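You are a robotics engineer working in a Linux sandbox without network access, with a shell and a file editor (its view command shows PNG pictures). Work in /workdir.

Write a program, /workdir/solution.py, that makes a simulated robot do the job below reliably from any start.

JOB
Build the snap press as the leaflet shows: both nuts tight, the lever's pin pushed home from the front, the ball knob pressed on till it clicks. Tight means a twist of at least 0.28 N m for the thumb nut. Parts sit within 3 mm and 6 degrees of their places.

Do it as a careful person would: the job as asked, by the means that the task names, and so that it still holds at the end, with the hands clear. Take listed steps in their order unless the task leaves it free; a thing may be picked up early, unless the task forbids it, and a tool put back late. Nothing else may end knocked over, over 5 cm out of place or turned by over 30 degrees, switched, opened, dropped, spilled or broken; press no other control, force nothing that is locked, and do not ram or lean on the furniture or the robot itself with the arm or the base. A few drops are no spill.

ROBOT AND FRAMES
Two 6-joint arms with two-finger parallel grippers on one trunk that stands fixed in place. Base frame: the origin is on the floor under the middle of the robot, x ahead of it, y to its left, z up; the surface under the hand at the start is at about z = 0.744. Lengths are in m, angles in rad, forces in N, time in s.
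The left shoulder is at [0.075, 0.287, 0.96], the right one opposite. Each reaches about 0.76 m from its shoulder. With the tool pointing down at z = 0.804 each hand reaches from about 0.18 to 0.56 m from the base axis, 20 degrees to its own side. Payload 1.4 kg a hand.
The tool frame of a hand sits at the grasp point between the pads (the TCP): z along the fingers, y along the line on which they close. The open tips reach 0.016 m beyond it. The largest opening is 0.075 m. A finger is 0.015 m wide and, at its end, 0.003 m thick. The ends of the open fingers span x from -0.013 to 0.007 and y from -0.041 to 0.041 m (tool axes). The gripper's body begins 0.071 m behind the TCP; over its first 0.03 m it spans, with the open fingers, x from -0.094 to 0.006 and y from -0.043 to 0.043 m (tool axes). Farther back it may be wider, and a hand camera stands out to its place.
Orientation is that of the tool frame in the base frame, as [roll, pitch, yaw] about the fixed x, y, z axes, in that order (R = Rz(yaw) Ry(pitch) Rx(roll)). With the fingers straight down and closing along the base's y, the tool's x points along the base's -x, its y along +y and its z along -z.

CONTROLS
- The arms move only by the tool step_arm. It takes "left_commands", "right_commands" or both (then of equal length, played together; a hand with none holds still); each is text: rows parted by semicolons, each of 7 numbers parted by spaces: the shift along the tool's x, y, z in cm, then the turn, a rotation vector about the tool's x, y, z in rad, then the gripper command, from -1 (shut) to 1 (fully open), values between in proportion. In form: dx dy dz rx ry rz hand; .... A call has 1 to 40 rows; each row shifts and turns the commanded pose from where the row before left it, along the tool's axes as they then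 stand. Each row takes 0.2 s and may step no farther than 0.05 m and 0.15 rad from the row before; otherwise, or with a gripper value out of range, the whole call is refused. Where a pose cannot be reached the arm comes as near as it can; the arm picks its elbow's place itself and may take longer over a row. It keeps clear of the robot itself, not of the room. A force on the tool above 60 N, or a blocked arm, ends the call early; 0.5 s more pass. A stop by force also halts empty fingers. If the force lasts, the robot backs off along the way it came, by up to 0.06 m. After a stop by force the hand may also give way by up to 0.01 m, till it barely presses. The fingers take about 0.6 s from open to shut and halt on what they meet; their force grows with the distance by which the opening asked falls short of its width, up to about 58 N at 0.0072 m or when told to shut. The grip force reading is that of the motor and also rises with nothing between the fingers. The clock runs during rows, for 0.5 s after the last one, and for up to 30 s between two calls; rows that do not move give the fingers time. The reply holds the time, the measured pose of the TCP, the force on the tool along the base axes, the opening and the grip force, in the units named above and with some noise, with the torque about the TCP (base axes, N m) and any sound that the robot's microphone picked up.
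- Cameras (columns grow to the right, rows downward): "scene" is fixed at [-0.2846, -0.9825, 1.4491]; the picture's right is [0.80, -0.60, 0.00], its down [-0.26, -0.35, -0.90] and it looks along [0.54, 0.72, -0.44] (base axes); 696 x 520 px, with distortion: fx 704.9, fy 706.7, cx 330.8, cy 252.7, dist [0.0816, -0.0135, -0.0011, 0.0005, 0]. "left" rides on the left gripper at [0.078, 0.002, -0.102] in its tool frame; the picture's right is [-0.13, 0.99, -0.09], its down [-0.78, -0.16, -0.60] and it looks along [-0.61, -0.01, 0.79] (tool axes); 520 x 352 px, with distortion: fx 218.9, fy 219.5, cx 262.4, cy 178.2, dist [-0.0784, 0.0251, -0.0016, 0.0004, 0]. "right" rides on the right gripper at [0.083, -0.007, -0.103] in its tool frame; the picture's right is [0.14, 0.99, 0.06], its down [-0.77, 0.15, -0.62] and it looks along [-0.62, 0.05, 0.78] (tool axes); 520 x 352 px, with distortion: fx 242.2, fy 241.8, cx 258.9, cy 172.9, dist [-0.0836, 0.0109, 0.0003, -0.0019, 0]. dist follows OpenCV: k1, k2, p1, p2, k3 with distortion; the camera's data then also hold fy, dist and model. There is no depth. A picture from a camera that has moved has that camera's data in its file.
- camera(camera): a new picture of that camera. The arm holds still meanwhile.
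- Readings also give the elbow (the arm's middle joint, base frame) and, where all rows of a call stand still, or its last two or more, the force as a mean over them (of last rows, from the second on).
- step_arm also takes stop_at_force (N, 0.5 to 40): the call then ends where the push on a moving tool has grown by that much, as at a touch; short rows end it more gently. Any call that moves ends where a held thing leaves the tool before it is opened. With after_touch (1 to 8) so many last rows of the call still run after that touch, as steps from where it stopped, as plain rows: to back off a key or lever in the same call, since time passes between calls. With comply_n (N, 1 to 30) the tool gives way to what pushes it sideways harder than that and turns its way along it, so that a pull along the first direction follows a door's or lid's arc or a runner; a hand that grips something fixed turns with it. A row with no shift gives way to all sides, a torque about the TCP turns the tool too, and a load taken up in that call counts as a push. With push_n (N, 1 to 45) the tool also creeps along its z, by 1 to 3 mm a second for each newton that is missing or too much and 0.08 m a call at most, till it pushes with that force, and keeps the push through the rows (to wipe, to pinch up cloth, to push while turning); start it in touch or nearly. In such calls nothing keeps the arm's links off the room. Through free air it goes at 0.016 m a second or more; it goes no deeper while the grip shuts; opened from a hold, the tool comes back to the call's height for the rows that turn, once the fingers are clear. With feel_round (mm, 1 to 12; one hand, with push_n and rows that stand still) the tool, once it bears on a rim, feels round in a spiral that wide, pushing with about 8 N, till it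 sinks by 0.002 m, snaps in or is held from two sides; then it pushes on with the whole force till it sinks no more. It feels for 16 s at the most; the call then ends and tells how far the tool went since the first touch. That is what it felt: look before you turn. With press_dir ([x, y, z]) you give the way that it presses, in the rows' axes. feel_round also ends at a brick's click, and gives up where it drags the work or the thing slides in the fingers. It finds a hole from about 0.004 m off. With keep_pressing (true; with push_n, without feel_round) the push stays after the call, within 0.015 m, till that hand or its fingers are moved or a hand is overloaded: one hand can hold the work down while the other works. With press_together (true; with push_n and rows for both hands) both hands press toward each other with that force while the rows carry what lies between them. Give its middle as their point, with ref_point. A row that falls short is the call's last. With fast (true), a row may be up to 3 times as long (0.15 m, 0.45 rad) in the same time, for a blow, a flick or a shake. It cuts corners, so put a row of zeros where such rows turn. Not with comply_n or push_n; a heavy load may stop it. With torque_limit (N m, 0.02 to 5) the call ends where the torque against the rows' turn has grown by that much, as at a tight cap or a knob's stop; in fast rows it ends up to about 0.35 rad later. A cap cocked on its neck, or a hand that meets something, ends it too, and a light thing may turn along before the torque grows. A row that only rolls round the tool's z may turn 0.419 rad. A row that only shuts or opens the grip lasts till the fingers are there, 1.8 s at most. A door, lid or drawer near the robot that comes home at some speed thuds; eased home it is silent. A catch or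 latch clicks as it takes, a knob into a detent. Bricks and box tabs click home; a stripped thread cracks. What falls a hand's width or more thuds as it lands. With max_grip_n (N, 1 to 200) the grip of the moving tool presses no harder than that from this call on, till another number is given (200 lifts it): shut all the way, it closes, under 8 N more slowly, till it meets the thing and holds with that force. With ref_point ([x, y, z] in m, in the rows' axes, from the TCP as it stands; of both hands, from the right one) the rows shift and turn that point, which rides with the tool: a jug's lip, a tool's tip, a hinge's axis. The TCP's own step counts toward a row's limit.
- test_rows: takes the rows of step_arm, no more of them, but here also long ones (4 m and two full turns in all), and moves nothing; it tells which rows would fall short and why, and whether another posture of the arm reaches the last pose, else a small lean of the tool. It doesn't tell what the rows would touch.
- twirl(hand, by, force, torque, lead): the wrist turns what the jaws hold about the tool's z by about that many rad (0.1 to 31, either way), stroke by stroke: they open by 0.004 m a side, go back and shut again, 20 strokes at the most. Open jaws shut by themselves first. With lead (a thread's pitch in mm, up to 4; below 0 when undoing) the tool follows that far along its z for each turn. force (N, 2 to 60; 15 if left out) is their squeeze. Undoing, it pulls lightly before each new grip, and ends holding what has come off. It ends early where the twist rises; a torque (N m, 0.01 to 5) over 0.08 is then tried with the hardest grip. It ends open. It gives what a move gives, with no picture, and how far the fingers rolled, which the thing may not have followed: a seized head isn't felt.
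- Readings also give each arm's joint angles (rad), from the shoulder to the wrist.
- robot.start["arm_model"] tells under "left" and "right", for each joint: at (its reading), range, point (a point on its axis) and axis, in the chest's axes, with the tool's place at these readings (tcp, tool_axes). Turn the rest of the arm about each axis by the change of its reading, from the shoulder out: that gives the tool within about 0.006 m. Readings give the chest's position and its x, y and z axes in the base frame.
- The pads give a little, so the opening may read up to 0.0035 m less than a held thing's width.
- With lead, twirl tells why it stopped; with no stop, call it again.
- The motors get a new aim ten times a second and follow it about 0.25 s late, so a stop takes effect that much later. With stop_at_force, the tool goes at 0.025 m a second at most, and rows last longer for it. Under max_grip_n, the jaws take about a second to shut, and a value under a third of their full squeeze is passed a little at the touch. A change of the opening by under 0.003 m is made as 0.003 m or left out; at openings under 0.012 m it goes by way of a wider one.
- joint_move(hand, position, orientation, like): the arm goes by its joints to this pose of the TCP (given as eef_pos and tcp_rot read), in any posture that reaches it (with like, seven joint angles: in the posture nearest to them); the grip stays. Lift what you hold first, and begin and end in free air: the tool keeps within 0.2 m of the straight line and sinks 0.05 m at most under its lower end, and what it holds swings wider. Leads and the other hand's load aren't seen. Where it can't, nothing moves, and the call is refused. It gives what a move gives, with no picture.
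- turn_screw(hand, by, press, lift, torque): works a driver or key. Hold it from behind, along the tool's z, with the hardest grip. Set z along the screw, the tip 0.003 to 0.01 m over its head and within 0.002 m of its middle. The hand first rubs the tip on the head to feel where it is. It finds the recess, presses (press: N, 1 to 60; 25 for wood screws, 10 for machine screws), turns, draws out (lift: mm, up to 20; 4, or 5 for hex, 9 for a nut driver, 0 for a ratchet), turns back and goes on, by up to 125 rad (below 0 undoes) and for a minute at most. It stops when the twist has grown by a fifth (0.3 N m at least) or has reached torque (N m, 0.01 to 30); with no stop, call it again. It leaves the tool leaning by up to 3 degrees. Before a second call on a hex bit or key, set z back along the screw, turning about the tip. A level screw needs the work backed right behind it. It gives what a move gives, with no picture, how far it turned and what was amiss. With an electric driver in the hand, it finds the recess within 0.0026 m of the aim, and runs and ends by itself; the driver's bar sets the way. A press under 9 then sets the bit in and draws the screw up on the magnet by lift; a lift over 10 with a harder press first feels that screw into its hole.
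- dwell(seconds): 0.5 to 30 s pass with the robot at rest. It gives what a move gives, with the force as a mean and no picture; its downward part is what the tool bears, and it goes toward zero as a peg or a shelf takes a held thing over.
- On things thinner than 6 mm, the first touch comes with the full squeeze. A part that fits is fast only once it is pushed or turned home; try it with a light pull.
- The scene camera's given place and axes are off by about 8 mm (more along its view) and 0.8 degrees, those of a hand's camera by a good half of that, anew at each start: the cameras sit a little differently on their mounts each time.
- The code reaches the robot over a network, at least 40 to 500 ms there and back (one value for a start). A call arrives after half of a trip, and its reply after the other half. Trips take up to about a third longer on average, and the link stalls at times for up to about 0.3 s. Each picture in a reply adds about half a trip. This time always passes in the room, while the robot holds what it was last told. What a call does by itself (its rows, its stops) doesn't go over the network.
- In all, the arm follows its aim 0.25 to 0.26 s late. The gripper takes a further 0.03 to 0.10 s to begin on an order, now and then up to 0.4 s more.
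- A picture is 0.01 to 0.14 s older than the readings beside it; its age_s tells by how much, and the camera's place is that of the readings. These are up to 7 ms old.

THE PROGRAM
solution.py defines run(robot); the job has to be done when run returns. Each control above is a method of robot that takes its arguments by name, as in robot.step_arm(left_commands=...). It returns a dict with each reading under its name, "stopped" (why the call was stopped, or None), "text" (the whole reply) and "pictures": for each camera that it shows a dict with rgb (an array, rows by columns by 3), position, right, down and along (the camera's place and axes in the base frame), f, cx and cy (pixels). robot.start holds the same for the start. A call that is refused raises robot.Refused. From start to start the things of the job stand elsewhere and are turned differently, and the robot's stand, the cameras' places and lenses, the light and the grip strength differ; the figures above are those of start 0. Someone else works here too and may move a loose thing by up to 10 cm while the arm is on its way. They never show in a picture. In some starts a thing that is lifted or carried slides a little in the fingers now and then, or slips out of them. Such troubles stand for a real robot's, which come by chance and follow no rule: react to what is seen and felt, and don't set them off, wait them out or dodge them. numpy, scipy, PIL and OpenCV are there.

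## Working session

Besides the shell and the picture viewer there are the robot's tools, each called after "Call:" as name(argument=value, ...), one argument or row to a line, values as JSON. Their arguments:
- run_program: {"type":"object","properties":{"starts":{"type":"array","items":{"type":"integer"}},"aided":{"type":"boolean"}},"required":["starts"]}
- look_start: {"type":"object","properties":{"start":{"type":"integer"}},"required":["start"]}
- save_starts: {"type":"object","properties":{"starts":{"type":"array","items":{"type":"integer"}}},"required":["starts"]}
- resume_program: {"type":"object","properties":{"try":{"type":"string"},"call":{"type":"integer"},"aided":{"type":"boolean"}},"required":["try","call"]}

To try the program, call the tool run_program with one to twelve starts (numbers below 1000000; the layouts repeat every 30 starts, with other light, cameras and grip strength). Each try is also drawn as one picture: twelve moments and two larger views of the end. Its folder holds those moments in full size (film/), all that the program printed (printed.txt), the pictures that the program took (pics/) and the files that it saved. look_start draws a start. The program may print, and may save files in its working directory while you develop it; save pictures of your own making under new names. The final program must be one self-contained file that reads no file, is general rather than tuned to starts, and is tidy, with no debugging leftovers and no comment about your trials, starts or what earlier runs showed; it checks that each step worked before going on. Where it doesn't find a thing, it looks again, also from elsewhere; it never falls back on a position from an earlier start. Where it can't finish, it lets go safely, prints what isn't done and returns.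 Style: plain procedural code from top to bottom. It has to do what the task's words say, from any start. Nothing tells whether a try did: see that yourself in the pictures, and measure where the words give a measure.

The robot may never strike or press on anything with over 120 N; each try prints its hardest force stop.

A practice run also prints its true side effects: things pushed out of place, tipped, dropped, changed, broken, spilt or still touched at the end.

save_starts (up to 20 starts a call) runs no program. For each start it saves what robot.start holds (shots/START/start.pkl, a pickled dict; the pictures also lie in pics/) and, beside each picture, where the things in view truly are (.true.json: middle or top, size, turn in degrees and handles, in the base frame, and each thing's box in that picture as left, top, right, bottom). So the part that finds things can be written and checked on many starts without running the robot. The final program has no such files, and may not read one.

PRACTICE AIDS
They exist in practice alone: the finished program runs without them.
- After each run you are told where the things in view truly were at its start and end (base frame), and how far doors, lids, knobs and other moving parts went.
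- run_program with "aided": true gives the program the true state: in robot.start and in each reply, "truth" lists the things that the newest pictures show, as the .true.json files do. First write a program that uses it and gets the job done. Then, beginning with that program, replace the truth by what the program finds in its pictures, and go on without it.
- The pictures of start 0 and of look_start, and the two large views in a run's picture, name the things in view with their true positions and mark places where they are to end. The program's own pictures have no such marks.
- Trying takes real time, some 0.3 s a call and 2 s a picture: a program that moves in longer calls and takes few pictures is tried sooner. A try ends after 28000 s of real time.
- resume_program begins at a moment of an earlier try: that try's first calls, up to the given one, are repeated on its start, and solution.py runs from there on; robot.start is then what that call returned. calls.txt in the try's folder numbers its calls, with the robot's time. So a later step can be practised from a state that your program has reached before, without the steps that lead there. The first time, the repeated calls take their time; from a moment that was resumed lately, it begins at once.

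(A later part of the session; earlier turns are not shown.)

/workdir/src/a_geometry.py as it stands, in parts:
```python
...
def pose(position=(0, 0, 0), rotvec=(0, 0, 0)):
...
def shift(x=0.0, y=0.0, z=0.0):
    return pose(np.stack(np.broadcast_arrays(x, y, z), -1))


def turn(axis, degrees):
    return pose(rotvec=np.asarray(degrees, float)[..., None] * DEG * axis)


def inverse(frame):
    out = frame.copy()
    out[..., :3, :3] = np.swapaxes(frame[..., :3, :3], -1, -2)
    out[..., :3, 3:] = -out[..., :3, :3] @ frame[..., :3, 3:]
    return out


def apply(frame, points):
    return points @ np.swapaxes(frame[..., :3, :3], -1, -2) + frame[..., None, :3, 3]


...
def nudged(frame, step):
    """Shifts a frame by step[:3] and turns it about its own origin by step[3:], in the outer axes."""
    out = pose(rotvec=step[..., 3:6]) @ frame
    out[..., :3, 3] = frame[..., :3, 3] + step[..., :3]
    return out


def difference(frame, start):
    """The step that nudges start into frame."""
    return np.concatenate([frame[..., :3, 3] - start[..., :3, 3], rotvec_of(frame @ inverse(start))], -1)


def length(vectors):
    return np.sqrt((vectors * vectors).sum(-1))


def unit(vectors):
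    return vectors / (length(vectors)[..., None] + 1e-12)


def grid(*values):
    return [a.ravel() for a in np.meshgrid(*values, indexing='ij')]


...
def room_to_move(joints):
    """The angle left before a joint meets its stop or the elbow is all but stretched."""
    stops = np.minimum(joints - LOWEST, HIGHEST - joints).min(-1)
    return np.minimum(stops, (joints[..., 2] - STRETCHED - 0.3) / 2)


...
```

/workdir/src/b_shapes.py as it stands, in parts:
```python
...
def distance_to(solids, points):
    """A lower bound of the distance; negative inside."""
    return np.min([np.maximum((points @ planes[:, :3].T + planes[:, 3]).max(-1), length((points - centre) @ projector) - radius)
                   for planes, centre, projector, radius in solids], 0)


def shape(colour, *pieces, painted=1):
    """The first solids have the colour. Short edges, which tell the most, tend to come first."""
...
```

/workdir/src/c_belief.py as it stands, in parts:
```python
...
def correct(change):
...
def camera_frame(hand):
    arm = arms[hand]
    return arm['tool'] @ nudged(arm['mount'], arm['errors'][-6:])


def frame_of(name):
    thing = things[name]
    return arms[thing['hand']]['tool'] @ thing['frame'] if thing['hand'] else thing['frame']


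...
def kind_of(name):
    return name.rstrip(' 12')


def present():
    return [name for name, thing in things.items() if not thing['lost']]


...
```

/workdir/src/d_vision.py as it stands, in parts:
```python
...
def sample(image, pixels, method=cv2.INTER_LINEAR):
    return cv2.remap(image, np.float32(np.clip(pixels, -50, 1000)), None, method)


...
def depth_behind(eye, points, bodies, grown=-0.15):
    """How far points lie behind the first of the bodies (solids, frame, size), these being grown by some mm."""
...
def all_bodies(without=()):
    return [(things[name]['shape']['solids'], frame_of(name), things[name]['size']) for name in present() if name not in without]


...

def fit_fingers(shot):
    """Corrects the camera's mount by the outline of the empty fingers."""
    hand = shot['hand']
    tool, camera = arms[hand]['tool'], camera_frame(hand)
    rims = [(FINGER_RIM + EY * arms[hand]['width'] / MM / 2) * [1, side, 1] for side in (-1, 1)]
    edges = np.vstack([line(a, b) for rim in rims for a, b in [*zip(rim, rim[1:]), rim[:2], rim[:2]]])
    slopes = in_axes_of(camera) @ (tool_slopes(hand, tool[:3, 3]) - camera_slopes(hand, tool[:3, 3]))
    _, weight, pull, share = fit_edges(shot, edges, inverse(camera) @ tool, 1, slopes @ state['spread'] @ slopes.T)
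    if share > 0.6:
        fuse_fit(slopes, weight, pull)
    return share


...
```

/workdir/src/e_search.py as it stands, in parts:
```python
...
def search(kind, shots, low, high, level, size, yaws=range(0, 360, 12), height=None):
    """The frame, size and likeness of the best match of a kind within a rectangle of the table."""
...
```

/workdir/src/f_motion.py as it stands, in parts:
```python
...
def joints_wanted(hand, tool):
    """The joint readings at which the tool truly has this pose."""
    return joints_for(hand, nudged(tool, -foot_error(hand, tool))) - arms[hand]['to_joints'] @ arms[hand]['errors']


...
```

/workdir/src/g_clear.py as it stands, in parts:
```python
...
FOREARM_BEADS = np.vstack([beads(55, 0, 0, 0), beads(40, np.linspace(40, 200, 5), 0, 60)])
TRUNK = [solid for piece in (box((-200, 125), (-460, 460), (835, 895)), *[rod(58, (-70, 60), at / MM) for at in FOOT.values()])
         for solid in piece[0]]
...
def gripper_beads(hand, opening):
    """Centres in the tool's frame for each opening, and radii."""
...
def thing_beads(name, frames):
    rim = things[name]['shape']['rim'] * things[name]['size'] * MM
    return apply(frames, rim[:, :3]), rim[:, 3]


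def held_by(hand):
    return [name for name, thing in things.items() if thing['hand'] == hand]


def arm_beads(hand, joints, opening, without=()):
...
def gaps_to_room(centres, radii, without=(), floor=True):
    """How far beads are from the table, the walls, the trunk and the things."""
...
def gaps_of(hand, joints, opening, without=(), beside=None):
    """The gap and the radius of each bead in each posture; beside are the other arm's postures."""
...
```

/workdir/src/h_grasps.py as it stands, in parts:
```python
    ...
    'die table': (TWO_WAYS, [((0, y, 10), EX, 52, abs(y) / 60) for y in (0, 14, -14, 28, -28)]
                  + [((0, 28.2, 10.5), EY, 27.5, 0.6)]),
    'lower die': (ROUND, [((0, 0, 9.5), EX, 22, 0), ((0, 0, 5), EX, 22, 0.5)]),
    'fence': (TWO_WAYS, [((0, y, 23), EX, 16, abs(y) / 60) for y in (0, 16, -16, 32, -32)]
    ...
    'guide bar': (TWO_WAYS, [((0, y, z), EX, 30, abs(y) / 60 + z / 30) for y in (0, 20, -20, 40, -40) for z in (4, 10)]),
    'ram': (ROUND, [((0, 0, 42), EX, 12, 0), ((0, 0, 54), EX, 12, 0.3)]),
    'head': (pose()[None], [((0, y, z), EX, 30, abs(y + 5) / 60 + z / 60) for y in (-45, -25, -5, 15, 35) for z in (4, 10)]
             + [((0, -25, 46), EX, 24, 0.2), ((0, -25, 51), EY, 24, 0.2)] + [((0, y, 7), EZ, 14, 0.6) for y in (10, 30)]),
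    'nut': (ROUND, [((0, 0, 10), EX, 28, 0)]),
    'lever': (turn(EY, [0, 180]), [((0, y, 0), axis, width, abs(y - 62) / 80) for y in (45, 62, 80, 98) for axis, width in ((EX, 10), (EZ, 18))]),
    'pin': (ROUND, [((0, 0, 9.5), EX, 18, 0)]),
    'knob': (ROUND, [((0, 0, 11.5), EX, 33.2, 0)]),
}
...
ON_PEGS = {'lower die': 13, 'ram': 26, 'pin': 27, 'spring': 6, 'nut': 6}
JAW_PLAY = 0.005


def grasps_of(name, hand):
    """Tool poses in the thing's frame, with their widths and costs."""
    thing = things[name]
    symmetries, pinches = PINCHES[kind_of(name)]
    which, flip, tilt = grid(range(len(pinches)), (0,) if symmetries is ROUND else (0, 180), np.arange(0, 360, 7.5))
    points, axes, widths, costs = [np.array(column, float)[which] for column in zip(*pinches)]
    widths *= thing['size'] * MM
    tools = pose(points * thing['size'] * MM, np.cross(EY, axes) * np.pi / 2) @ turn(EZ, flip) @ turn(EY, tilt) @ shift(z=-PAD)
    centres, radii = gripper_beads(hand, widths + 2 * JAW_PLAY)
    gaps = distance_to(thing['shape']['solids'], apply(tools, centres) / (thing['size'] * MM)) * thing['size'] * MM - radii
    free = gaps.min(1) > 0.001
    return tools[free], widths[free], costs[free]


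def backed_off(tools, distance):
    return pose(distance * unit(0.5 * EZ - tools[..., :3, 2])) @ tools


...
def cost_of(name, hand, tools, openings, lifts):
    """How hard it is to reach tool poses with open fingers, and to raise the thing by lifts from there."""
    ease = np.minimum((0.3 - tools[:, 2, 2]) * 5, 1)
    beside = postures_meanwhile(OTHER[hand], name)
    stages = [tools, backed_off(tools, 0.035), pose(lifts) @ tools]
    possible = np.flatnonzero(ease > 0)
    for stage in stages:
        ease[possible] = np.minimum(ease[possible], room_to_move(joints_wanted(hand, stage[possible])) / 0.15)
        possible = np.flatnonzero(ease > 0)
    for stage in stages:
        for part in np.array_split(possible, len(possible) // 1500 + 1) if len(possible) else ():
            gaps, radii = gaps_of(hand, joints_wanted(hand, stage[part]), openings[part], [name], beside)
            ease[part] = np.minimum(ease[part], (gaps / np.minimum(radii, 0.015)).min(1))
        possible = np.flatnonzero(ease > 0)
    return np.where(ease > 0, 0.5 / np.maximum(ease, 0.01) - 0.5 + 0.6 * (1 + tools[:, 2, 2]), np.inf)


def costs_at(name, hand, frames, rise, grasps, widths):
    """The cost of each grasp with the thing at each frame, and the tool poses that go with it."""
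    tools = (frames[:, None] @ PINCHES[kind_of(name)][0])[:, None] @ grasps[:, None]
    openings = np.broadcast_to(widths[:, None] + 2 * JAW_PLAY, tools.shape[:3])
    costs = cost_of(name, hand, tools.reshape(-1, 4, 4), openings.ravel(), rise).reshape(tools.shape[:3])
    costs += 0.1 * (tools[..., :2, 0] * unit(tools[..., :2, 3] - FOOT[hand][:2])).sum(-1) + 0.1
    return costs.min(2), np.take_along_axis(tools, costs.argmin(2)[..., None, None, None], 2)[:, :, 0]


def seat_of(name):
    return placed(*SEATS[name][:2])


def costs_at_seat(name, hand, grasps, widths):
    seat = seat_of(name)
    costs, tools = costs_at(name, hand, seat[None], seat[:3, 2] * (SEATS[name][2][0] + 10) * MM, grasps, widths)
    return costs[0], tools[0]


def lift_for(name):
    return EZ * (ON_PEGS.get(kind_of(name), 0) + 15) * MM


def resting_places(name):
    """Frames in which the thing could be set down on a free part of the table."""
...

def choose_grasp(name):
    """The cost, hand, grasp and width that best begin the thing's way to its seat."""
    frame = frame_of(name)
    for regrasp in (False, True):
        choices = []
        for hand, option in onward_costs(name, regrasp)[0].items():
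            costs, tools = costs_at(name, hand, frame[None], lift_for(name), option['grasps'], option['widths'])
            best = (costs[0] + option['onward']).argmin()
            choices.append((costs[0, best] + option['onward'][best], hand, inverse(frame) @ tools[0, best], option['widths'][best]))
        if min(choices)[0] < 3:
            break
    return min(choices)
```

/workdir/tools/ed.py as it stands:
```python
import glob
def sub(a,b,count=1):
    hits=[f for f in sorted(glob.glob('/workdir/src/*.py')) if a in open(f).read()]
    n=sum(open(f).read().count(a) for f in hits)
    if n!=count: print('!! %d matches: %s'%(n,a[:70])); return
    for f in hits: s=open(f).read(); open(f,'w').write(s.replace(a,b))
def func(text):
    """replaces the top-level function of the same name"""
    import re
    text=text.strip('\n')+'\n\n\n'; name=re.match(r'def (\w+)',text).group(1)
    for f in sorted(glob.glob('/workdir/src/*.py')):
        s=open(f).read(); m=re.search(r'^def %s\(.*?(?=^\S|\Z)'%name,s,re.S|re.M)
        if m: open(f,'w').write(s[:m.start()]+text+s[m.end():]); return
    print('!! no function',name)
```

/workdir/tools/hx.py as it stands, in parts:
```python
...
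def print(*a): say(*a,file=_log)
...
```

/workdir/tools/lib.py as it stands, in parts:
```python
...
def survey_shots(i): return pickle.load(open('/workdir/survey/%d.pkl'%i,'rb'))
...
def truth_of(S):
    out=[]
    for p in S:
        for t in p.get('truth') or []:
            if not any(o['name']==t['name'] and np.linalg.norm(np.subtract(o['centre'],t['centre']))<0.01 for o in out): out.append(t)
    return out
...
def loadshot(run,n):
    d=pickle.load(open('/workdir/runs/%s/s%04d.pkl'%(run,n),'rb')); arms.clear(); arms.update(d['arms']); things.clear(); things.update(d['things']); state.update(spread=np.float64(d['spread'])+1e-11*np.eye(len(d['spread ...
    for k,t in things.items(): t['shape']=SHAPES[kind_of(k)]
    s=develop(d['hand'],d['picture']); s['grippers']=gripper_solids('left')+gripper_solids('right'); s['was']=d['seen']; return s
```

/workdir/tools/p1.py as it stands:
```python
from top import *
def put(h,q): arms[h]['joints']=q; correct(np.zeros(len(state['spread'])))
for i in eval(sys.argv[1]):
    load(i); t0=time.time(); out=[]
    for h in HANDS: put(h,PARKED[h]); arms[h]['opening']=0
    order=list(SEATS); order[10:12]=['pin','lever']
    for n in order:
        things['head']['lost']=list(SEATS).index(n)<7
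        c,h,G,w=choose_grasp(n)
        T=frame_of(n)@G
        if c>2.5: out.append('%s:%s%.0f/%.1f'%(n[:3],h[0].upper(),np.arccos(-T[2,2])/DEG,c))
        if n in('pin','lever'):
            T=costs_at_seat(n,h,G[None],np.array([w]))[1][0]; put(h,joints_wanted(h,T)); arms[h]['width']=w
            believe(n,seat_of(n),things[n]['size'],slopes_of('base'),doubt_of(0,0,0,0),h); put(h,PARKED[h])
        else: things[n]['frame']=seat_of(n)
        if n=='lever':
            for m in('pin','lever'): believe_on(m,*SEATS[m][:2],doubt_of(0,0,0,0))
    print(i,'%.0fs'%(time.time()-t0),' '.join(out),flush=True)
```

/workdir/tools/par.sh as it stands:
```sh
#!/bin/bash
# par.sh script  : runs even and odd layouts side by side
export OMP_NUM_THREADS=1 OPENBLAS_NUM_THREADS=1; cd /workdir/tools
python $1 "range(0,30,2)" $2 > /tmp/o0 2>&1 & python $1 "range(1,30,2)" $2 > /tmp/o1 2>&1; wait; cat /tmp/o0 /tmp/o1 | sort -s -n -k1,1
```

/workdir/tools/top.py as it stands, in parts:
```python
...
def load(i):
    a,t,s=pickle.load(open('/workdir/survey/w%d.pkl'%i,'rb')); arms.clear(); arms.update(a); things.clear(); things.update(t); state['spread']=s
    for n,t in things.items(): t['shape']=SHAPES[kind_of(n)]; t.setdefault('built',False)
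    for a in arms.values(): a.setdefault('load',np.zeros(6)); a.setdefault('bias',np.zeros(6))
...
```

View /workdir/view/a.png

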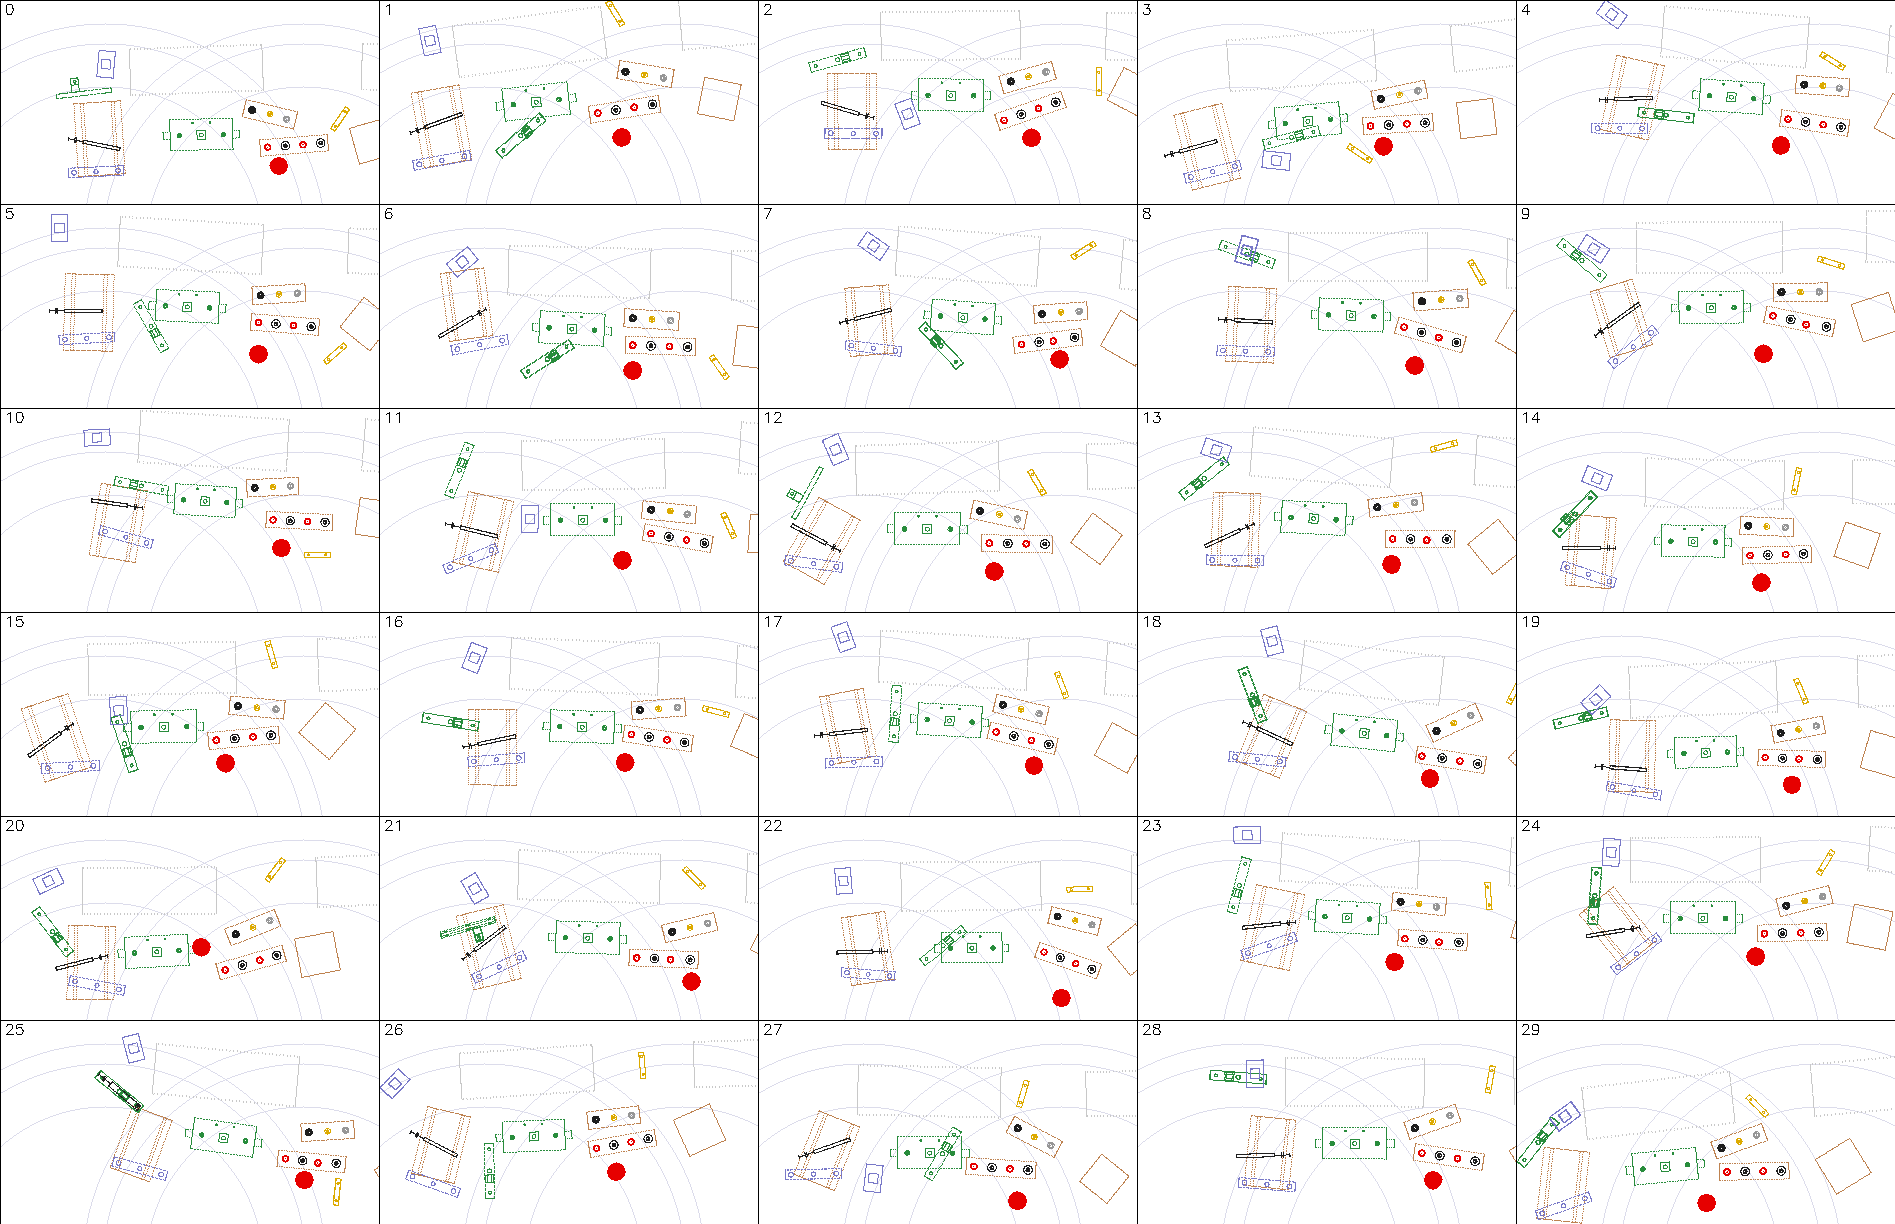

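```bash
cd /workdir/tools; cat > why.py <<E
from top import *
import collections
def put(h,q): arms[h]['joints']=q; correct(np.zeros(len(state['spread'])))
def upto(i,name):
    load(i)
    for h in HANDS: put(h,PARKED[h]); arms[h]['opening']=0
    for n in list(SEATS)[:list(SEATS).index(name)-(name=='pin')]: things[n]['frame']=seat_of(n)
def blocker(hand,q,op,name):
    c,r=arm_beads(hand,q[None],np.array([op]),[name]); g=gaps_of(hand,q[None],np.array([op]),[name],PARKED[OTHER[hand]][None])[0][0]; k=g.argmin()
    who=[n for n in present() if n!=name and gaps_to_room(c,r,[name,n])[0,k]>g[k]+1e-6]
    if gaps_to_room(c,r,[name])[0,k]>g[k]+1e-6: who=['arm']
    nf=2*len(FINGER_BEADS); part='finger' if k<nf else 'palm' if k<nf+len(PALM_BEADS) else 'cam' if k<nf+len(PALM_BEADS)+5 else 'wrist' if k<nf+len(PALM_BEADS)+9 else 'fore'
    return g[k],(who or ['room'])[0]+'/'+part
def why(name,hand,frame,lift):
    G,W,C=grasps_of(name,hand); T=((frame@PINCHES[kind_of(name)][0])[None]@G[:,None]); W=np.broadcast_to(W[:,None],T.shape[:2]).ravel(); T=T.reshape(-1,4,4)
    st=[T,backed_off(T,.035),pose(lift)@T]; Q=np.array([joints_wanted(hand,s) for s in st]); room=room_to_move(Q).min(0); room[T[:,2,2]>.3]=-9
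    ok=np.flatnonzero(room>0)
    if not len(ok): return 'no reach %.2f %s'%(room.max(),Q[0,room.argmax()].round(1))
    g=np.array([gaps_of(hand,q[ok],W[ok]+.01,[name],PARKED[OTHER[hand]][None])[0].min(1) for q in Q]); o=np.argsort(-g.min(0))[:25]
    B=[blocker(hand,Q[g[:,k].argmin(),ok[k]],W[ok[k]]+.01,name) for k in o]
    d={}
    for a,b in B: d.setdefault(b,round(float(a*1000),1))
    free=ok[g.min(0)>0]
    return '%d reach %d free(grasps %s) %s'%(len(ok),len(free),sorted(set((free//len(PINCHES[kind_of(name)][0])).tolist()))[:12],d)
def both(i,n):
    upto(i,n); print(i,n,frame_of(n)[:3,3])
    for h in HANDS: print('  ',h,'pick',why(n,h,frame_of(n),lift_for(n))); print('        seat',why(n,h,seat_of(n),seat_of(n)[:3,2]*(SEATS[n][2][0]+10)*MM))
E
python - <<E
from why import *
for i,n in((2,'lower die'),(2,'pin'),(11,'pin'),(21,'knob'),(21,'head'),(1,'fence')): both(i,n)
E
```

```text
2 lower die [ 0.553 -0.145  0.781]
   left pick 104 reach 0 free(grasps []) {'rack/finger': -2.4, 'spring 1/cam': -8.3, 'base/cam': -11.2, 'peg board/cam': -12.0, 'die table/cam': -12.4, 'room/cam': -18.2}
        seat 294 reach 49 free(grasps [17, 18, 19, 20, 21, 22, 24, 25, 26, 27, 28, 29]) {'room/finger': 3.4}
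   right pick 313 reach 0 free(grasps []) {'rack/finger': -1.0}
        seat 212 reach 36 free(grasps [16, 17, 18, 19, 20, 21, 27, 28, 29, 30]) {'room/finger': 2.0, 'die table/finger': 1.6}
2 pin [ 0.568 -0.199  0.782]
   left pick 32 reach 0 free(grasps []) {'peg board/cam': -4.8, 'base/cam': -9.2, 'room/cam': -15.6}
        seat 149 reach 122 free(grasps [13, 14, 15, 16, 17, 18, 19, 20, 21, 22, 23, 24]) {'head/finger': 3.4}
   right pick 147 reach 0 free(grasps []) {'rack/finger': -0.4}
        seat 147 reach 119 free(grasps [14, 15, 16, 17, 18, 19, 20, 21, 22, 23, 24, 25]) {'head/finger': 3.2}
11 pin [ 0.487 -0.262  0.769]
   left pick 32 reach 0 free(grasps []) {'rack/finger': -3.1, 'room/cam': -10.2, 'base/cam': -17.4}
        seat 142 reach 108 free(grasps [13, 14, 15, 16, 17, 18, 19, 20, 21, 22, 23, 24]) {'head/finger': 3.2}
   right pick 230 reach 0 free(grasps []) {'rack/finger': -1.8}
        seat 124 reach 91 free(grasps [14, 15, 16, 17, 18, 19, 20, 21, 22, 23, 24, 25]) {'head/finger': 3.0}
21 knob [ 0.298 -0.327  0.726]
   left pick 45 reach 0 free(grasps []) {'room/finger': -3.7, 'room/cam': -11.9, 'peg board/cam': -14.6}
        seat 190 reach 184 free(grasps [10, 11, 12, 13, 14, 15, 16, 17, 18, 19, 20, 21]) {'lever/finger': 13.0}
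   right pick 284 reach 0 free(grasps []) {'room/finger': -2.0}
        seat 153 reach 40 free(grasps [7, 8, 9, 10, 11, 12, 13, 14, 34, 35, 36, 37]) {'lever/finger': 12.9, 'head/finger': 12.4, 'head/cam': 11.9, 'pin/cam': 11.3}
21 head [0.469 0.352 0.748]
   left pick 54 reach 0 free(grasps []) {'parts board/finger': -1.6, 'lever/finger': -5.1}
        seat 147 reach 140 free(grasps [5, 6, 7, 8, 9, 10, 11, 79, 80, 81, 82, 83]) {'ram/finger': 18.8, 'base/finger': 18.0}
   right pick no reach -0.02 [ 1.   1.9 -1.1 -0.9  0.4 -1.7]
        seat 170 reach 156 free(grasps [14, 15, 16, 17, 18, 19, 20, 21, 51, 52, 53, 54]) {'ram/finger': 18.8, 'base/finger': 18.0}
1 fence [ 0.759 -0.096  0.73 ]
   left pick no reach -0.15 [-0.8  1.9 -1.3 -1.4  1.2  0.6]
        seat 267 reach 32 free(grasps [20, 21, 68, 69, 117, 118, 163, 164, 165, 211, 212, 213]) {'die table/finger': 2.4, 'base/finger': 1.0, 'base/palm': 0.6}
   right pick 75 reach 0 free(grasps []) {'rack/cam': -15.7, 'room/cam': -33.2, 'room/palm': -39.2, 'rack/palm': -39.5, 'rack/wrist': -43.0, 'peg board/wrist': -44.5, 'nut 1/wrist': -47.4}
        seat 150 reach 0 free(grasps []) {'base/finger': -3.3, 'base/palm': -14.6, 'room/cam': -18.0, 'head/palm': -20.8, 'head/cam': -22.6}
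```

```bash
cd /workdir/tools; grep -h -B3 -A1 "robot's body\|no free way" ../runs/02[5-6]*/log.txt | sed -E 's/ +/ /g' | cut -c1-330 | head -30; grep -h "^ *\[[0-9]*\] " ../runs/0[2-3]*/log.txt | sed -E 's/[0-9.-]+/N/g' | cut -c1-150 | sort | uniq -c | sort -rn | head -14; python - <<E
from lib import *
for n in('ball knob','press lever','edge fence','press head'):
    print(n,[(i,t['tilt']) for i in range(30) for t in truth_of(survey_shots(i)) if t['name']==n and t.get('tilt',0)>3])
E
```

```text
 look 32 l di61
carry die table inf
 look 34 l ba78 di68!
 [39] left hand out of reach, approached as far as the arm can: row 3 (row 3: the arm would meet the robot's body; short by 0.003 m and 0.0 rad)
 look 40 l ba76 sp51 sp57 pe79! ra73! nu79 nu80 ra56 he75 di84 kn67
--
 look 34 l di61
carry die table inf
 look 36 l ba76 di76
 [41] left hand out of reach, approached as far as the arm can: row 1 (row 1: the arm would meet the robot's body; short by 0.015 m and 0.017 rad)
 look 42 l ba77 sp49 pe67 ra87 nu57 nu72 ra58 pi64 he74 di73
--
grip fence right w 15.4 14.9 s 0.960 [ 0.7 -0.3 1. ]
 look 147 r fe73
carry fence inf
TROUBLE the right arm finds no free way
carry fence inf
    296    [N]  stops so far: N, the hardest at N N
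     54    [N]  head pan, tilt: [N, N]
     18    [N]  the right tool went since the first touch: [N, N, N]
      3    [N] stopped in row N (right hand): it sank and bears again, or is held from two sides; the commanded pose is now the measured one the right tool we
      3    [N]  right hand out of reach, approached as far as the arm can: row N (row N: joint N at its end (N is at the shoulder); short by N m and N rad) | 
      2    [N]  left hand out of reach, approached as far as the arm can: row N (row N: the arm would meet the robot's body; short by N m and N rad)
      1    [N] stopped in row N (right hand): the held thing left the tool; the commanded pose is now the measured one heard: thud | stopped in row N (right h
      1    [N] stopped in row N (right hand): the force on the tool passed its limit at N N (the readings are from after the stop); the commanded pose is now 
      1    [N]  the left forearm leant on something, up to N N
      1    [N]  right hand out of reach, approached as far as the arm can: row N (row N: the arm would meet the other arm; short by N m and N rad) | head pan,
      1    [N]  right hand out of reach, approached as far as the arm can: row N (row N: the arm can't take that pose from this posture; short by N m and N ra
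      1    [N]  left hand out of reach, approached as far as the arm can: row N (row N: joint N at its end (N is at the shoulder); short by N m and N rad) | h
      1    [N]  left hand out of reach, approached as far as the arm can: row N (row N: joint N at its end (N is at the shoulder); short by N m and N rad)
      1    [N]  heard: snap
ball knob []
press lever [(0, 90), (1, 90), (2, 91), (3, 92), (4, 90), (5, 92), (6, 91), (7, 90), (8, 90), (9, 90), (10, 91), (11, 92), (12, 91), (13, 92), (14, 93), (15, 91), (16, 90), (17, 90), (18, 90), (19, 90), (20, 90), (21, 92), (22, 92), (23, 91), (24, 91), (25, 91), (26, 90), (27, 92), (28, 91), (29, 92)]
edge fence []
press head [(0, 90), (1, 9), (4, 7), (6, 9), (7, 9), (12, 90), (13, 5), (14, 15), (15, 5), (16, 6), (18, 9), (19, 7), (20, 4), (21, 6), (24, 9), (25, 7), (28, 7), (29, 6)]
```

```bash
cd /workdir/tools; grep -H "robot's body\|leant\|passed its limit\|other arm" ../runs/0[2-3]*/log.txt | sed -E 's/ +/ /g' | cut -c9-170; python - <<E
from lib import *
import subprocess,re
for l in subprocess.getoutput("grep -H \"robot's body\" ../runs/0[2-3]*/log.txt").split('\n'):
    run=l.split('/')[2]; n=int(re.search(r'\[(\d+)\]',l).group(1)); s=loadshot(run,n+1); h='left'
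    c,r=arm_beads(h,arms[h]['joints'][None],arms[h]['width']); g=distance_to(TRUNK,c[0]/MM)-r/MM; k=g.argmin()
    print(run,n,arms[h]['joints'],'gap',g[k].round(),c[0,k],r[k],k-2*len(FINGER_BEADS)-len(PALM_BEADS),camera_frame(h)[:3,3],arms[h]['tool'][:3,3])
s=loadshot('026_start18',122); print(frame_of('lever'))
E
```

```text
021_start16/log.txt: [76] stopped in row 1 (right hand): the force on the tool passed its limit at 60 N (the readings are from after the stop); the commanded pose
021_start20/log.txt: [82] right hand out of reach, approached as far as the arm can: row 29 (row 29: the arm would meet the other arm; short by 0.027 m and 0.07 r
025_start5/log.txt: [39] left hand out of reach, approached as far as the arm can: row 3 (row 3: the arm would meet the robot's body; short by 0.003 m and 0.0 rad
025_start7/log.txt: [41] left hand out of reach, approached as far as the arm can: row 1 (row 1: the arm would meet the robot's body; short by 0.015 m and 0.017 r
034_start18/log.txt: [671] the left forearm leant on something, up to 6 N
025_start5 39 [-1.128  0.688  0.356  0.033  0.7   -0.844] gap 45.0 [ 0.191 -0.051  0.778] 0.021 4 [ 0.197 -0.054  0.777] [ 0.331 -0.063  0.768]
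025_start7 41 [-1.118  0.833  0.001  0.387  0.557 -0.907] gap 44.0 [ 0.19  -0.094  0.799] 0.021 4 [ 0.201 -0.094  0.796] [ 0.329 -0.111  0.765]
[[ 0.91   0.415 -0.011  0.404]
 [-0.415  0.91   0.007  0.16 ]
 [ 0.013 -0.002  1.     0.76 ]
 [ 0.     0.     0.     1.   ]]
```

```bash
cd /workdir/tools; python - <<E
from lib import *
R=[]
for f in glob.glob('/workdir/runs/0[12]*/s0*.pkl'):
    d=pickle.load(open(f,'rb')); h=d['hand']; a=d['arms'][h]; c=(a['read']@a['mount'])[:3,3]
    if c[0]<0.235 and c[2]<0.93: R.append((c[0],c[1],c[2],h[0],f[14:-4]))
R.sort(); last=[]
for r in R:
    if all(np.abs(np.subtract(r[:3],l)).max()>0.025 for l in last): last.append(r[:3]); print('%.3f %.3f %.3f %s %s'%r)
E
sed -n 1,12p ../runs/034_start18/log.txt | cut -c1-150
```

```text
0.185 0.013 0.874 r 018_start0/s0041
0.192 -0.089 0.815 l 025_start7/s0036
0.195 -0.306 0.875 r 025_start0/s0140
0.196 -0.052 0.783 l 025_start5/s0040
0.200 0.086 0.846 l 026_start26/s0041
0.201 0.019 0.797 r 018_start16/s0060
0.201 0.229 0.914 l 021_start20/s0067
0.202 0.066 0.917 l 019_start16/s0203
0.203 -0.196 0.815 r 025_start7/s0155
0.207 0.218 0.859 l 021_start20/s0069
0.212 -0.013 0.897 l 019_start16/s0043
0.213 -0.031 0.867 r 019_start16/s0299
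0.214 0.209 0.831 l 021_start20/s0072
0.216 -0.065 0.857 r 019_start16/s0270
0.218 0.041 0.901 l 019_start16/s0140
0.219 -0.066 0.929 r 025_start7/s0055
0.221 -0.067 0.901 r 025_start5/s0043
0.225 -0.282 0.827 r 025_start0/s0142
0.226 0.176 0.848 l 018_start16/s0114
0.228 0.188 0.928 l 018_start16/s0043
0.228 -0.184 0.877 r 025_start7/s0159
0.232 -0.290 0.871 r 025_start5/s0124
0.232 -0.097 0.880 r 025_start7/s0072
0.232 0.177 0.885 l 021_start20/s0059
restored; differs [np.float64(0.2), np.float64(0.2)]
pick pin right 1.1
   look 659 r pe80 ra52 pi66!
   look 661 r pe76 ra50 pi64
   look 664 r pe75 ra56 pi46
grip pin right w 17.5 16.5 s 0.974 [ 0.9 -0.4  1.3]
   look 669 r ba72 pi41
carry pin 0.5
CHECKPOINT 669 pin held t=1210
pick lever left 1.2
   [671]  the left forearm leant on something, up to 6 N
   look 672 l le64
```

```bash
cd /workdir; cp -r src /tmp/src_036; cd tools; python - <<'E'
from ed import *
sub("box((-200, 125), (-460, 460), (835, 895))","box((-200, 140), (-460, 460), (780, 895))")
sub("+ [((0, 28.2, 10.5), EY, 27.5, 0.6)])","+ [((x, 28.2, z), EY, 27.5, z / 16) for x, z in ((0, 10.5), (3.5, 12), (-3.5, 12))])")
sub("((0, 0, 5), EX, 22, 0.5)])","((0, 0, 5), EX, 22, 0.5), ((0, 0, 12), EX, 22, 0.5)])")
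sub("((0, 0, 54), EX, 12, 0.3)])","((0, 0, 54), EX, 12, 0.3), ((0, 3, 36), EX, 12, 0.6)])")
sub("""+ [((0, -25, 46), EX, 24, 0.2), ((0, -25, 51), EY, 24, 0.2)] + [((0, y, 7), EZ, 14, 0.6) for y in (10, 30)]),""",
"""+ [((0, -25, 46), EX, 24, 0.2)] + [((x, -25, 51), EY, 24, 0.2 + abs(x) / 20) for x in (0, 6, -6)]
             + [((0, y, 7), EZ, 14, 0.6) for y in (10, 30)]),""")
sub("[((0, 0, 9.5), EX, 18, 0)]","[((0, 0, 9.5), EX, 17.5, 0), ((0, 0, 12.5), EX, 17.5, 0.5)]")
sub("[((0, 0, 11.5), EX, 33.2, 0)]","[((0, 0, 11.5), EX, 33.2, 0), ((0, 0, 14), EX, 33.2, 0.4)]")
func('''
def fingers_clear(name, hand, tools, openings):
    """How far the open gripper keeps from a thing at these poses in its frame."""
    size = things[name]['size'] * MM
    centres, radii = gripper_beads(hand, openings)
    return (distance_to(things[name]['shape']['solids'], apply(tools, centres) / size) * size - radii).min(1)


def grasps_of(name, hand):
    """Tool poses in the thing's frame, with their widths and costs."""
    size = things[name]['size'] * MM
    symmetries, pinches = PINCHES[kind_of(name)]
    which, flip, tilt = grid(range(len(pinches)), (0,) if symmetries is ROUND else (0, 180), np.arange(0, 360, 7.5))
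    points, axes, widths, costs = [np.array(column, float)[which] for column in zip(*pinches)]
    tools = pose(points * size, np.cross(EY, axes) * np.pi / 2) @ turn(EZ, flip) @ turn(EY, tilt) @ shift(z=-PAD)
    free = fingers_clear(name, hand, tools, widths * size + 2 * JAW_PLAY) > 0.001
    return tools[free], widths[free] * size, costs[free]
'''.replace("def fingers_clear","def grasps_of_X",1).split('\n\n\n')[1])
sub("def grasps_of(name, hand):",'''def fingers_clear(name, hand, tools, openings):
    """How far the open gripper keeps from a thing at these poses in its frame."""
    size = things[name]['size'] * MM
    centres, radii = gripper_beads(hand, openings)
    return (distance_to(things[name]['shape']['solids'], apply(tools, centres) / size) * size - radii).min(1)


def grasps_of(name, hand):''')
func('''
def choose_grasp(name, aside=False):
    """The hold that best begins a thing's way to its seat; aside, that way leads by a resting place."""
    for regrasp in (aside, True):
        options = onward_costs(name, regrasp, aside)[0]
        skews = SKEWS if regrasp and name in ('die table', 'fence') else (0,)
        hold = min((first_hold(name, hand, option, skews) for hand, option in options.items()), key=lambda hold: hold['cost'])
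        if hold['cost'] < 3 or regrasp:
            return hold
''')
sub("def choose_grasp(",'''def first_hold(name, hand, option, skews):
    """A hand's best hold on a thing where it lies. Fingers that come askew turn the thing into line as they shut."""
    frame, symmetries = frame_of(name), PINCHES[kind_of(name)][0]
    which, turned, skew = grid(range(len(option['grasps'])), range(len(symmetries)), skews)
    grasps, widths = symmetries[turned] @ option['grasps'][which], option['widths'][which]
    tools = nudged(frame @ grasps @ shift(z=PAD), np.outer(skew * DEG, np.eye(6)[5])) @ shift(z=-PAD)
    openings = np.minimum((widths + 2 * JAW_PLAY + 0.02 * np.abs(np.sin(skew * DEG))) / np.cos(skew * DEG), OPEN)
    costs = cost_of(name, hand, tools, openings, lift_for(name)) + option['onward'][which] + np.abs(skew) / 10
    for best in np.argsort(costs):
        entry = inverse(frame) @ tools[best]
        swung = gaps_to_room(*thing_beads(name, np.array([frame, tools[best] @ inverse(grasps[best])])), [name], floor=False).min(1)
        if not skew[best] or fingers_clear(name, hand, entry, openings[best]) > 0.0015 and swung[1] > min(swung[0], 0.002):
            return dict(cost=costs[best], hand=hand, grasp=grasps[best], width=widths[best], entry=entry, opening=openings[best])


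def choose_grasp(''')
sub("JAW_PLAY = 0.005\n","JAW_PLAY = 0.005\nSKEWS = (0, 10, -10, 20, -20, 30, -30, 45, -45, 55, -55)\n")
sub("""    return np.where(ease > 0, 0.5 / np.maximum(ease, 0.01) - 0.5 + 0.6 * (1 + tools[:, 2, 2]), np.inf)""",
"""    facing = (tools[:, :2, 0] * unit(tools[:, :2, 3] - FOOT[hand][:2])).sum(1)
    return np.where(ease > 0, 0.5 / np.maximum(ease, 0.01) - 0.5 + 0.6 * (1 + tools[:, 2, 2]) + 0.1 * (1 + facing), np.inf)""")
sub("""    costs += 0.1 * (tools[..., :2, 0] * unit(tools[..., :2, 3] - FOOT[hand][:2])).sum(-1) + 0.1
""","")
func('''
def onward_costs(name, regrasp, aside=False):
    """For each hand its grasps, their widths and what it costs to reach the seat with them; also
    resting places and what it costs to reach the seat from these."""
    options, places = {}, resting_places(name) if regrasp else np.zeros((0, 4, 4))
    for hand in HANDS:
        grasps, widths, costs = grasps_of(name, hand)
        if set(held_by(hand)) <= {name}:
            options[hand] = dict(grasps=grasps, widths=widths, own=costs, onward=2 * (costs + costs_at_seat(name, hand, grasps, widths)[0]))
    from_place = np.full(len(places), np.inf)
    if len(places):
        at_place = {hand: costs_at(name, hand, places, 0.02 * EZ, option['grasps'], option['widths'])[0] for hand, option in options.items()}
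        for toll in (0, 0, np.inf if aside else 0):
            from_place = 2 + np.min([(at_place[hand] + option['onward']).min(1) for hand, option in options.items()], 0)
            for hand, option in options.items():
                option['onward'] = np.minimum(option['onward'] + toll, option['own'] + (at_place[hand] + from_place[:, None]).min(0))
    return options, places, from_place
''')
E
python - <<'E'
s=open('p1.py').read()
s=s.replace("c,h,G,w=choose_grasp(n)","H=choose_grasp(n); c,h,G,w=H['cost'],H['hand'],H['grasp'],H['width']; sk=length(difference(H['entry'],G)[3:])/DEG")
s=s.replace("'%s:%s%.0f/%.1f'%(n[:3],h[0].upper(),np.arccos(-T[2,2])/DEG,c)","'%s:%s%.0f%s/%.1f'%(n[:3],h[0].upper(),np.arccos(-T[2,2])/DEG,'s%.0fw%.0f'%(sk,w*1000)*int(sk>1),c)")
open('p1.py','w').write(s)
E
./par.sh p1.py
```

```text
0 5s die:L15/5.6 hea:L15/6.3
1 3s die:L37/5.0 fen:L178/inf
2 4s die:L0/4.7 low:R1/3.1 fen:R15/5.9
3 2s lev:L1/3.1
4 3s die:L180/inf hea:L7/2.9
5 2s die:L45/5.7 fen:R37/2.8
6 3s die:L22/4.9
7 3s die:L45/5.8 fen:R38s10w15/4.4
8 2s die:L31/7.0
9 3s die:L37/5.3 fen:R45s10w16/4.5
10 4s die:L45/8.0 fen:R38/4.8 hea:L14/3.3
11 2s die:L15/2.8 pin:R9/3.2
12 4s die:L45s10w52/8.8 fen:R37/2.7 hea:L15/6.1
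13 3s die:L38/5.4 fen:R44s30w16/7.0
14 3s die:L23s10w50/3.3 fen:R7s55w15/9.6
15 3s die:L22/6.2 fen:R37/3.3
16 3s die:L30/5.5
17 3s die:L38s55w27/11.3
18 5s die:L45/6.7 fen:R44/3.9 hea:L11/2.7
19 3s die:L23/3.1 fen:R8/2.5
20 3s die:L22/5.4 fen:R38/2.7 kno:L0/2.8
21 4s die:L23/2.9 hea:L78/inf kno:R0/5.1
22 3s die:L15/7.7 fen:R23s20w15/3.3
23 3s die:L179/inf hea:L15/2.9
24 4s die:L38/5.6 fen:R30/3.6 hea:L11/3.0
25 4s die:L45s10w50/7.0 fen:R2/3.1 lev:L92/inf
26 3s die:L38/5.9 fen:R37/3.7
27 3s hea:L180/inf
28 4s die:L23/5.5 hea:L31/3.0 lev:L15/3.6
29 4s die:L44/5.7 fen:R37/3.1 lev:L89/inf
```

```bash
cd /workdir/tools; python - <<'E'
from ed import *
sub("def fit_fingers(shot):",'''def colour_share(shot, name):
    """How much of a thing's colour a picture shows where the thing should be in view."""
    thing, camera = things[name], shot['camera']
    points = apply(frame_of(name), thing['shape']['inside'] * thing['size'] * MM)
    ahead = apply(inverse(camera), points)
    pixels = (ahead[:, :2] / np.maximum(ahead[:, 2:], 0.02) * shot['f'] + CANVAS / 2)[None]
    shown = sample(shot['valid'], pixels)[0] * (depth_behind(camera[:3, 3], points, all_bodies([name]) + shot['grippers'], 1) < 0.009)
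    return (sample(shot['colours'][thing['shape']['colour']], pixels)[0] @ shown + 1) / (shown.sum() + 2)


def fit_fingers(shot):''')
E
python - <<'E'
from lib import *
import collections,random
F=sorted(glob.glob('/workdir/runs/02[156]*/s0*.pkl')+glob.glob('/workdir/runs/03*/s0*.pkl')); random.seed(1); random.shuffle(F); D=collections.defaultdict(list); print(len(F))
for f in F[:450]:
    d=pickle.load(open(f,'rb'))
    if not d['seen']: continue
    s=loadshot(f.split('/')[3],int(f[-8:-4]))
    for n,v in s['was'].items():
        if n in present(): D[kind_of(n)].append((v,colour_share(s,n)))
for k,v in D.items():
    v=np.array(v); g=v[v[:,0]>.5,1]; print('%-10s %3d share'%(k,len(v)),np.percentile(v[:,0],(3,10,25,50,90)).round(2),'colour',np.percentile(g,(0,3,10,50)).round(2))
E
```

```text
615
base       301 share [0.44 0.5  0.56 0.63 0.74] colour [0.12 0.23 0.45 0.76]
lower die  148 share [0.48 0.54 0.58 0.66 0.79] colour [0.04 0.04 0.26 0.77]
head       110 share [0.18 0.51 0.6  0.65 0.75] colour [0.16 0.26 0.32 0.9 ]
guide bar   75 share [0.57 0.61 0.66 0.72 0.82] colour [0.06 0.09 0.14 0.55]
die table  235 share [0.15 0.17 0.52 0.7  0.81] colour [0.08 0.14 0.28 0.6 ]
fence      140 share [0.57 0.63 0.69 0.74 0.8 ] colour [0.04 0.12 0.28 0.74]
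spring     192 share [0.22 0.46 0.53 0.59 0.72] colour [0.05 0.07 0.14 0.4 ]
peg board  101 share [0.51 0.58 0.65 0.73 0.82] colour [0.1  0.17 0.28 0.63]
rack       109 share [0.5  0.66 0.72 0.76 0.83] colour [0.29 0.5  0.52 0.86]
ram         98 share [0.43 0.51 0.57 0.63 0.71] colour [0.5  0.53 0.65 0.93]
pin         87 share [0.37 0.46 0.5  0.56 0.7 ] colour [0.29 0.35 0.5  0.81]
lever       56 share [0.27 0.43 0.53 0.61 0.7 ] colour [0.34 0.35 0.46 0.89]
nut        157 share [0.45 0.54 0.6  0.7  0.85] colour [0.04 0.08 0.19 0.71]
knob        43 share [0.54 0.6  0.68 0.76 0.9 ] colour [0.46 0.53 0.69 0.82]
```

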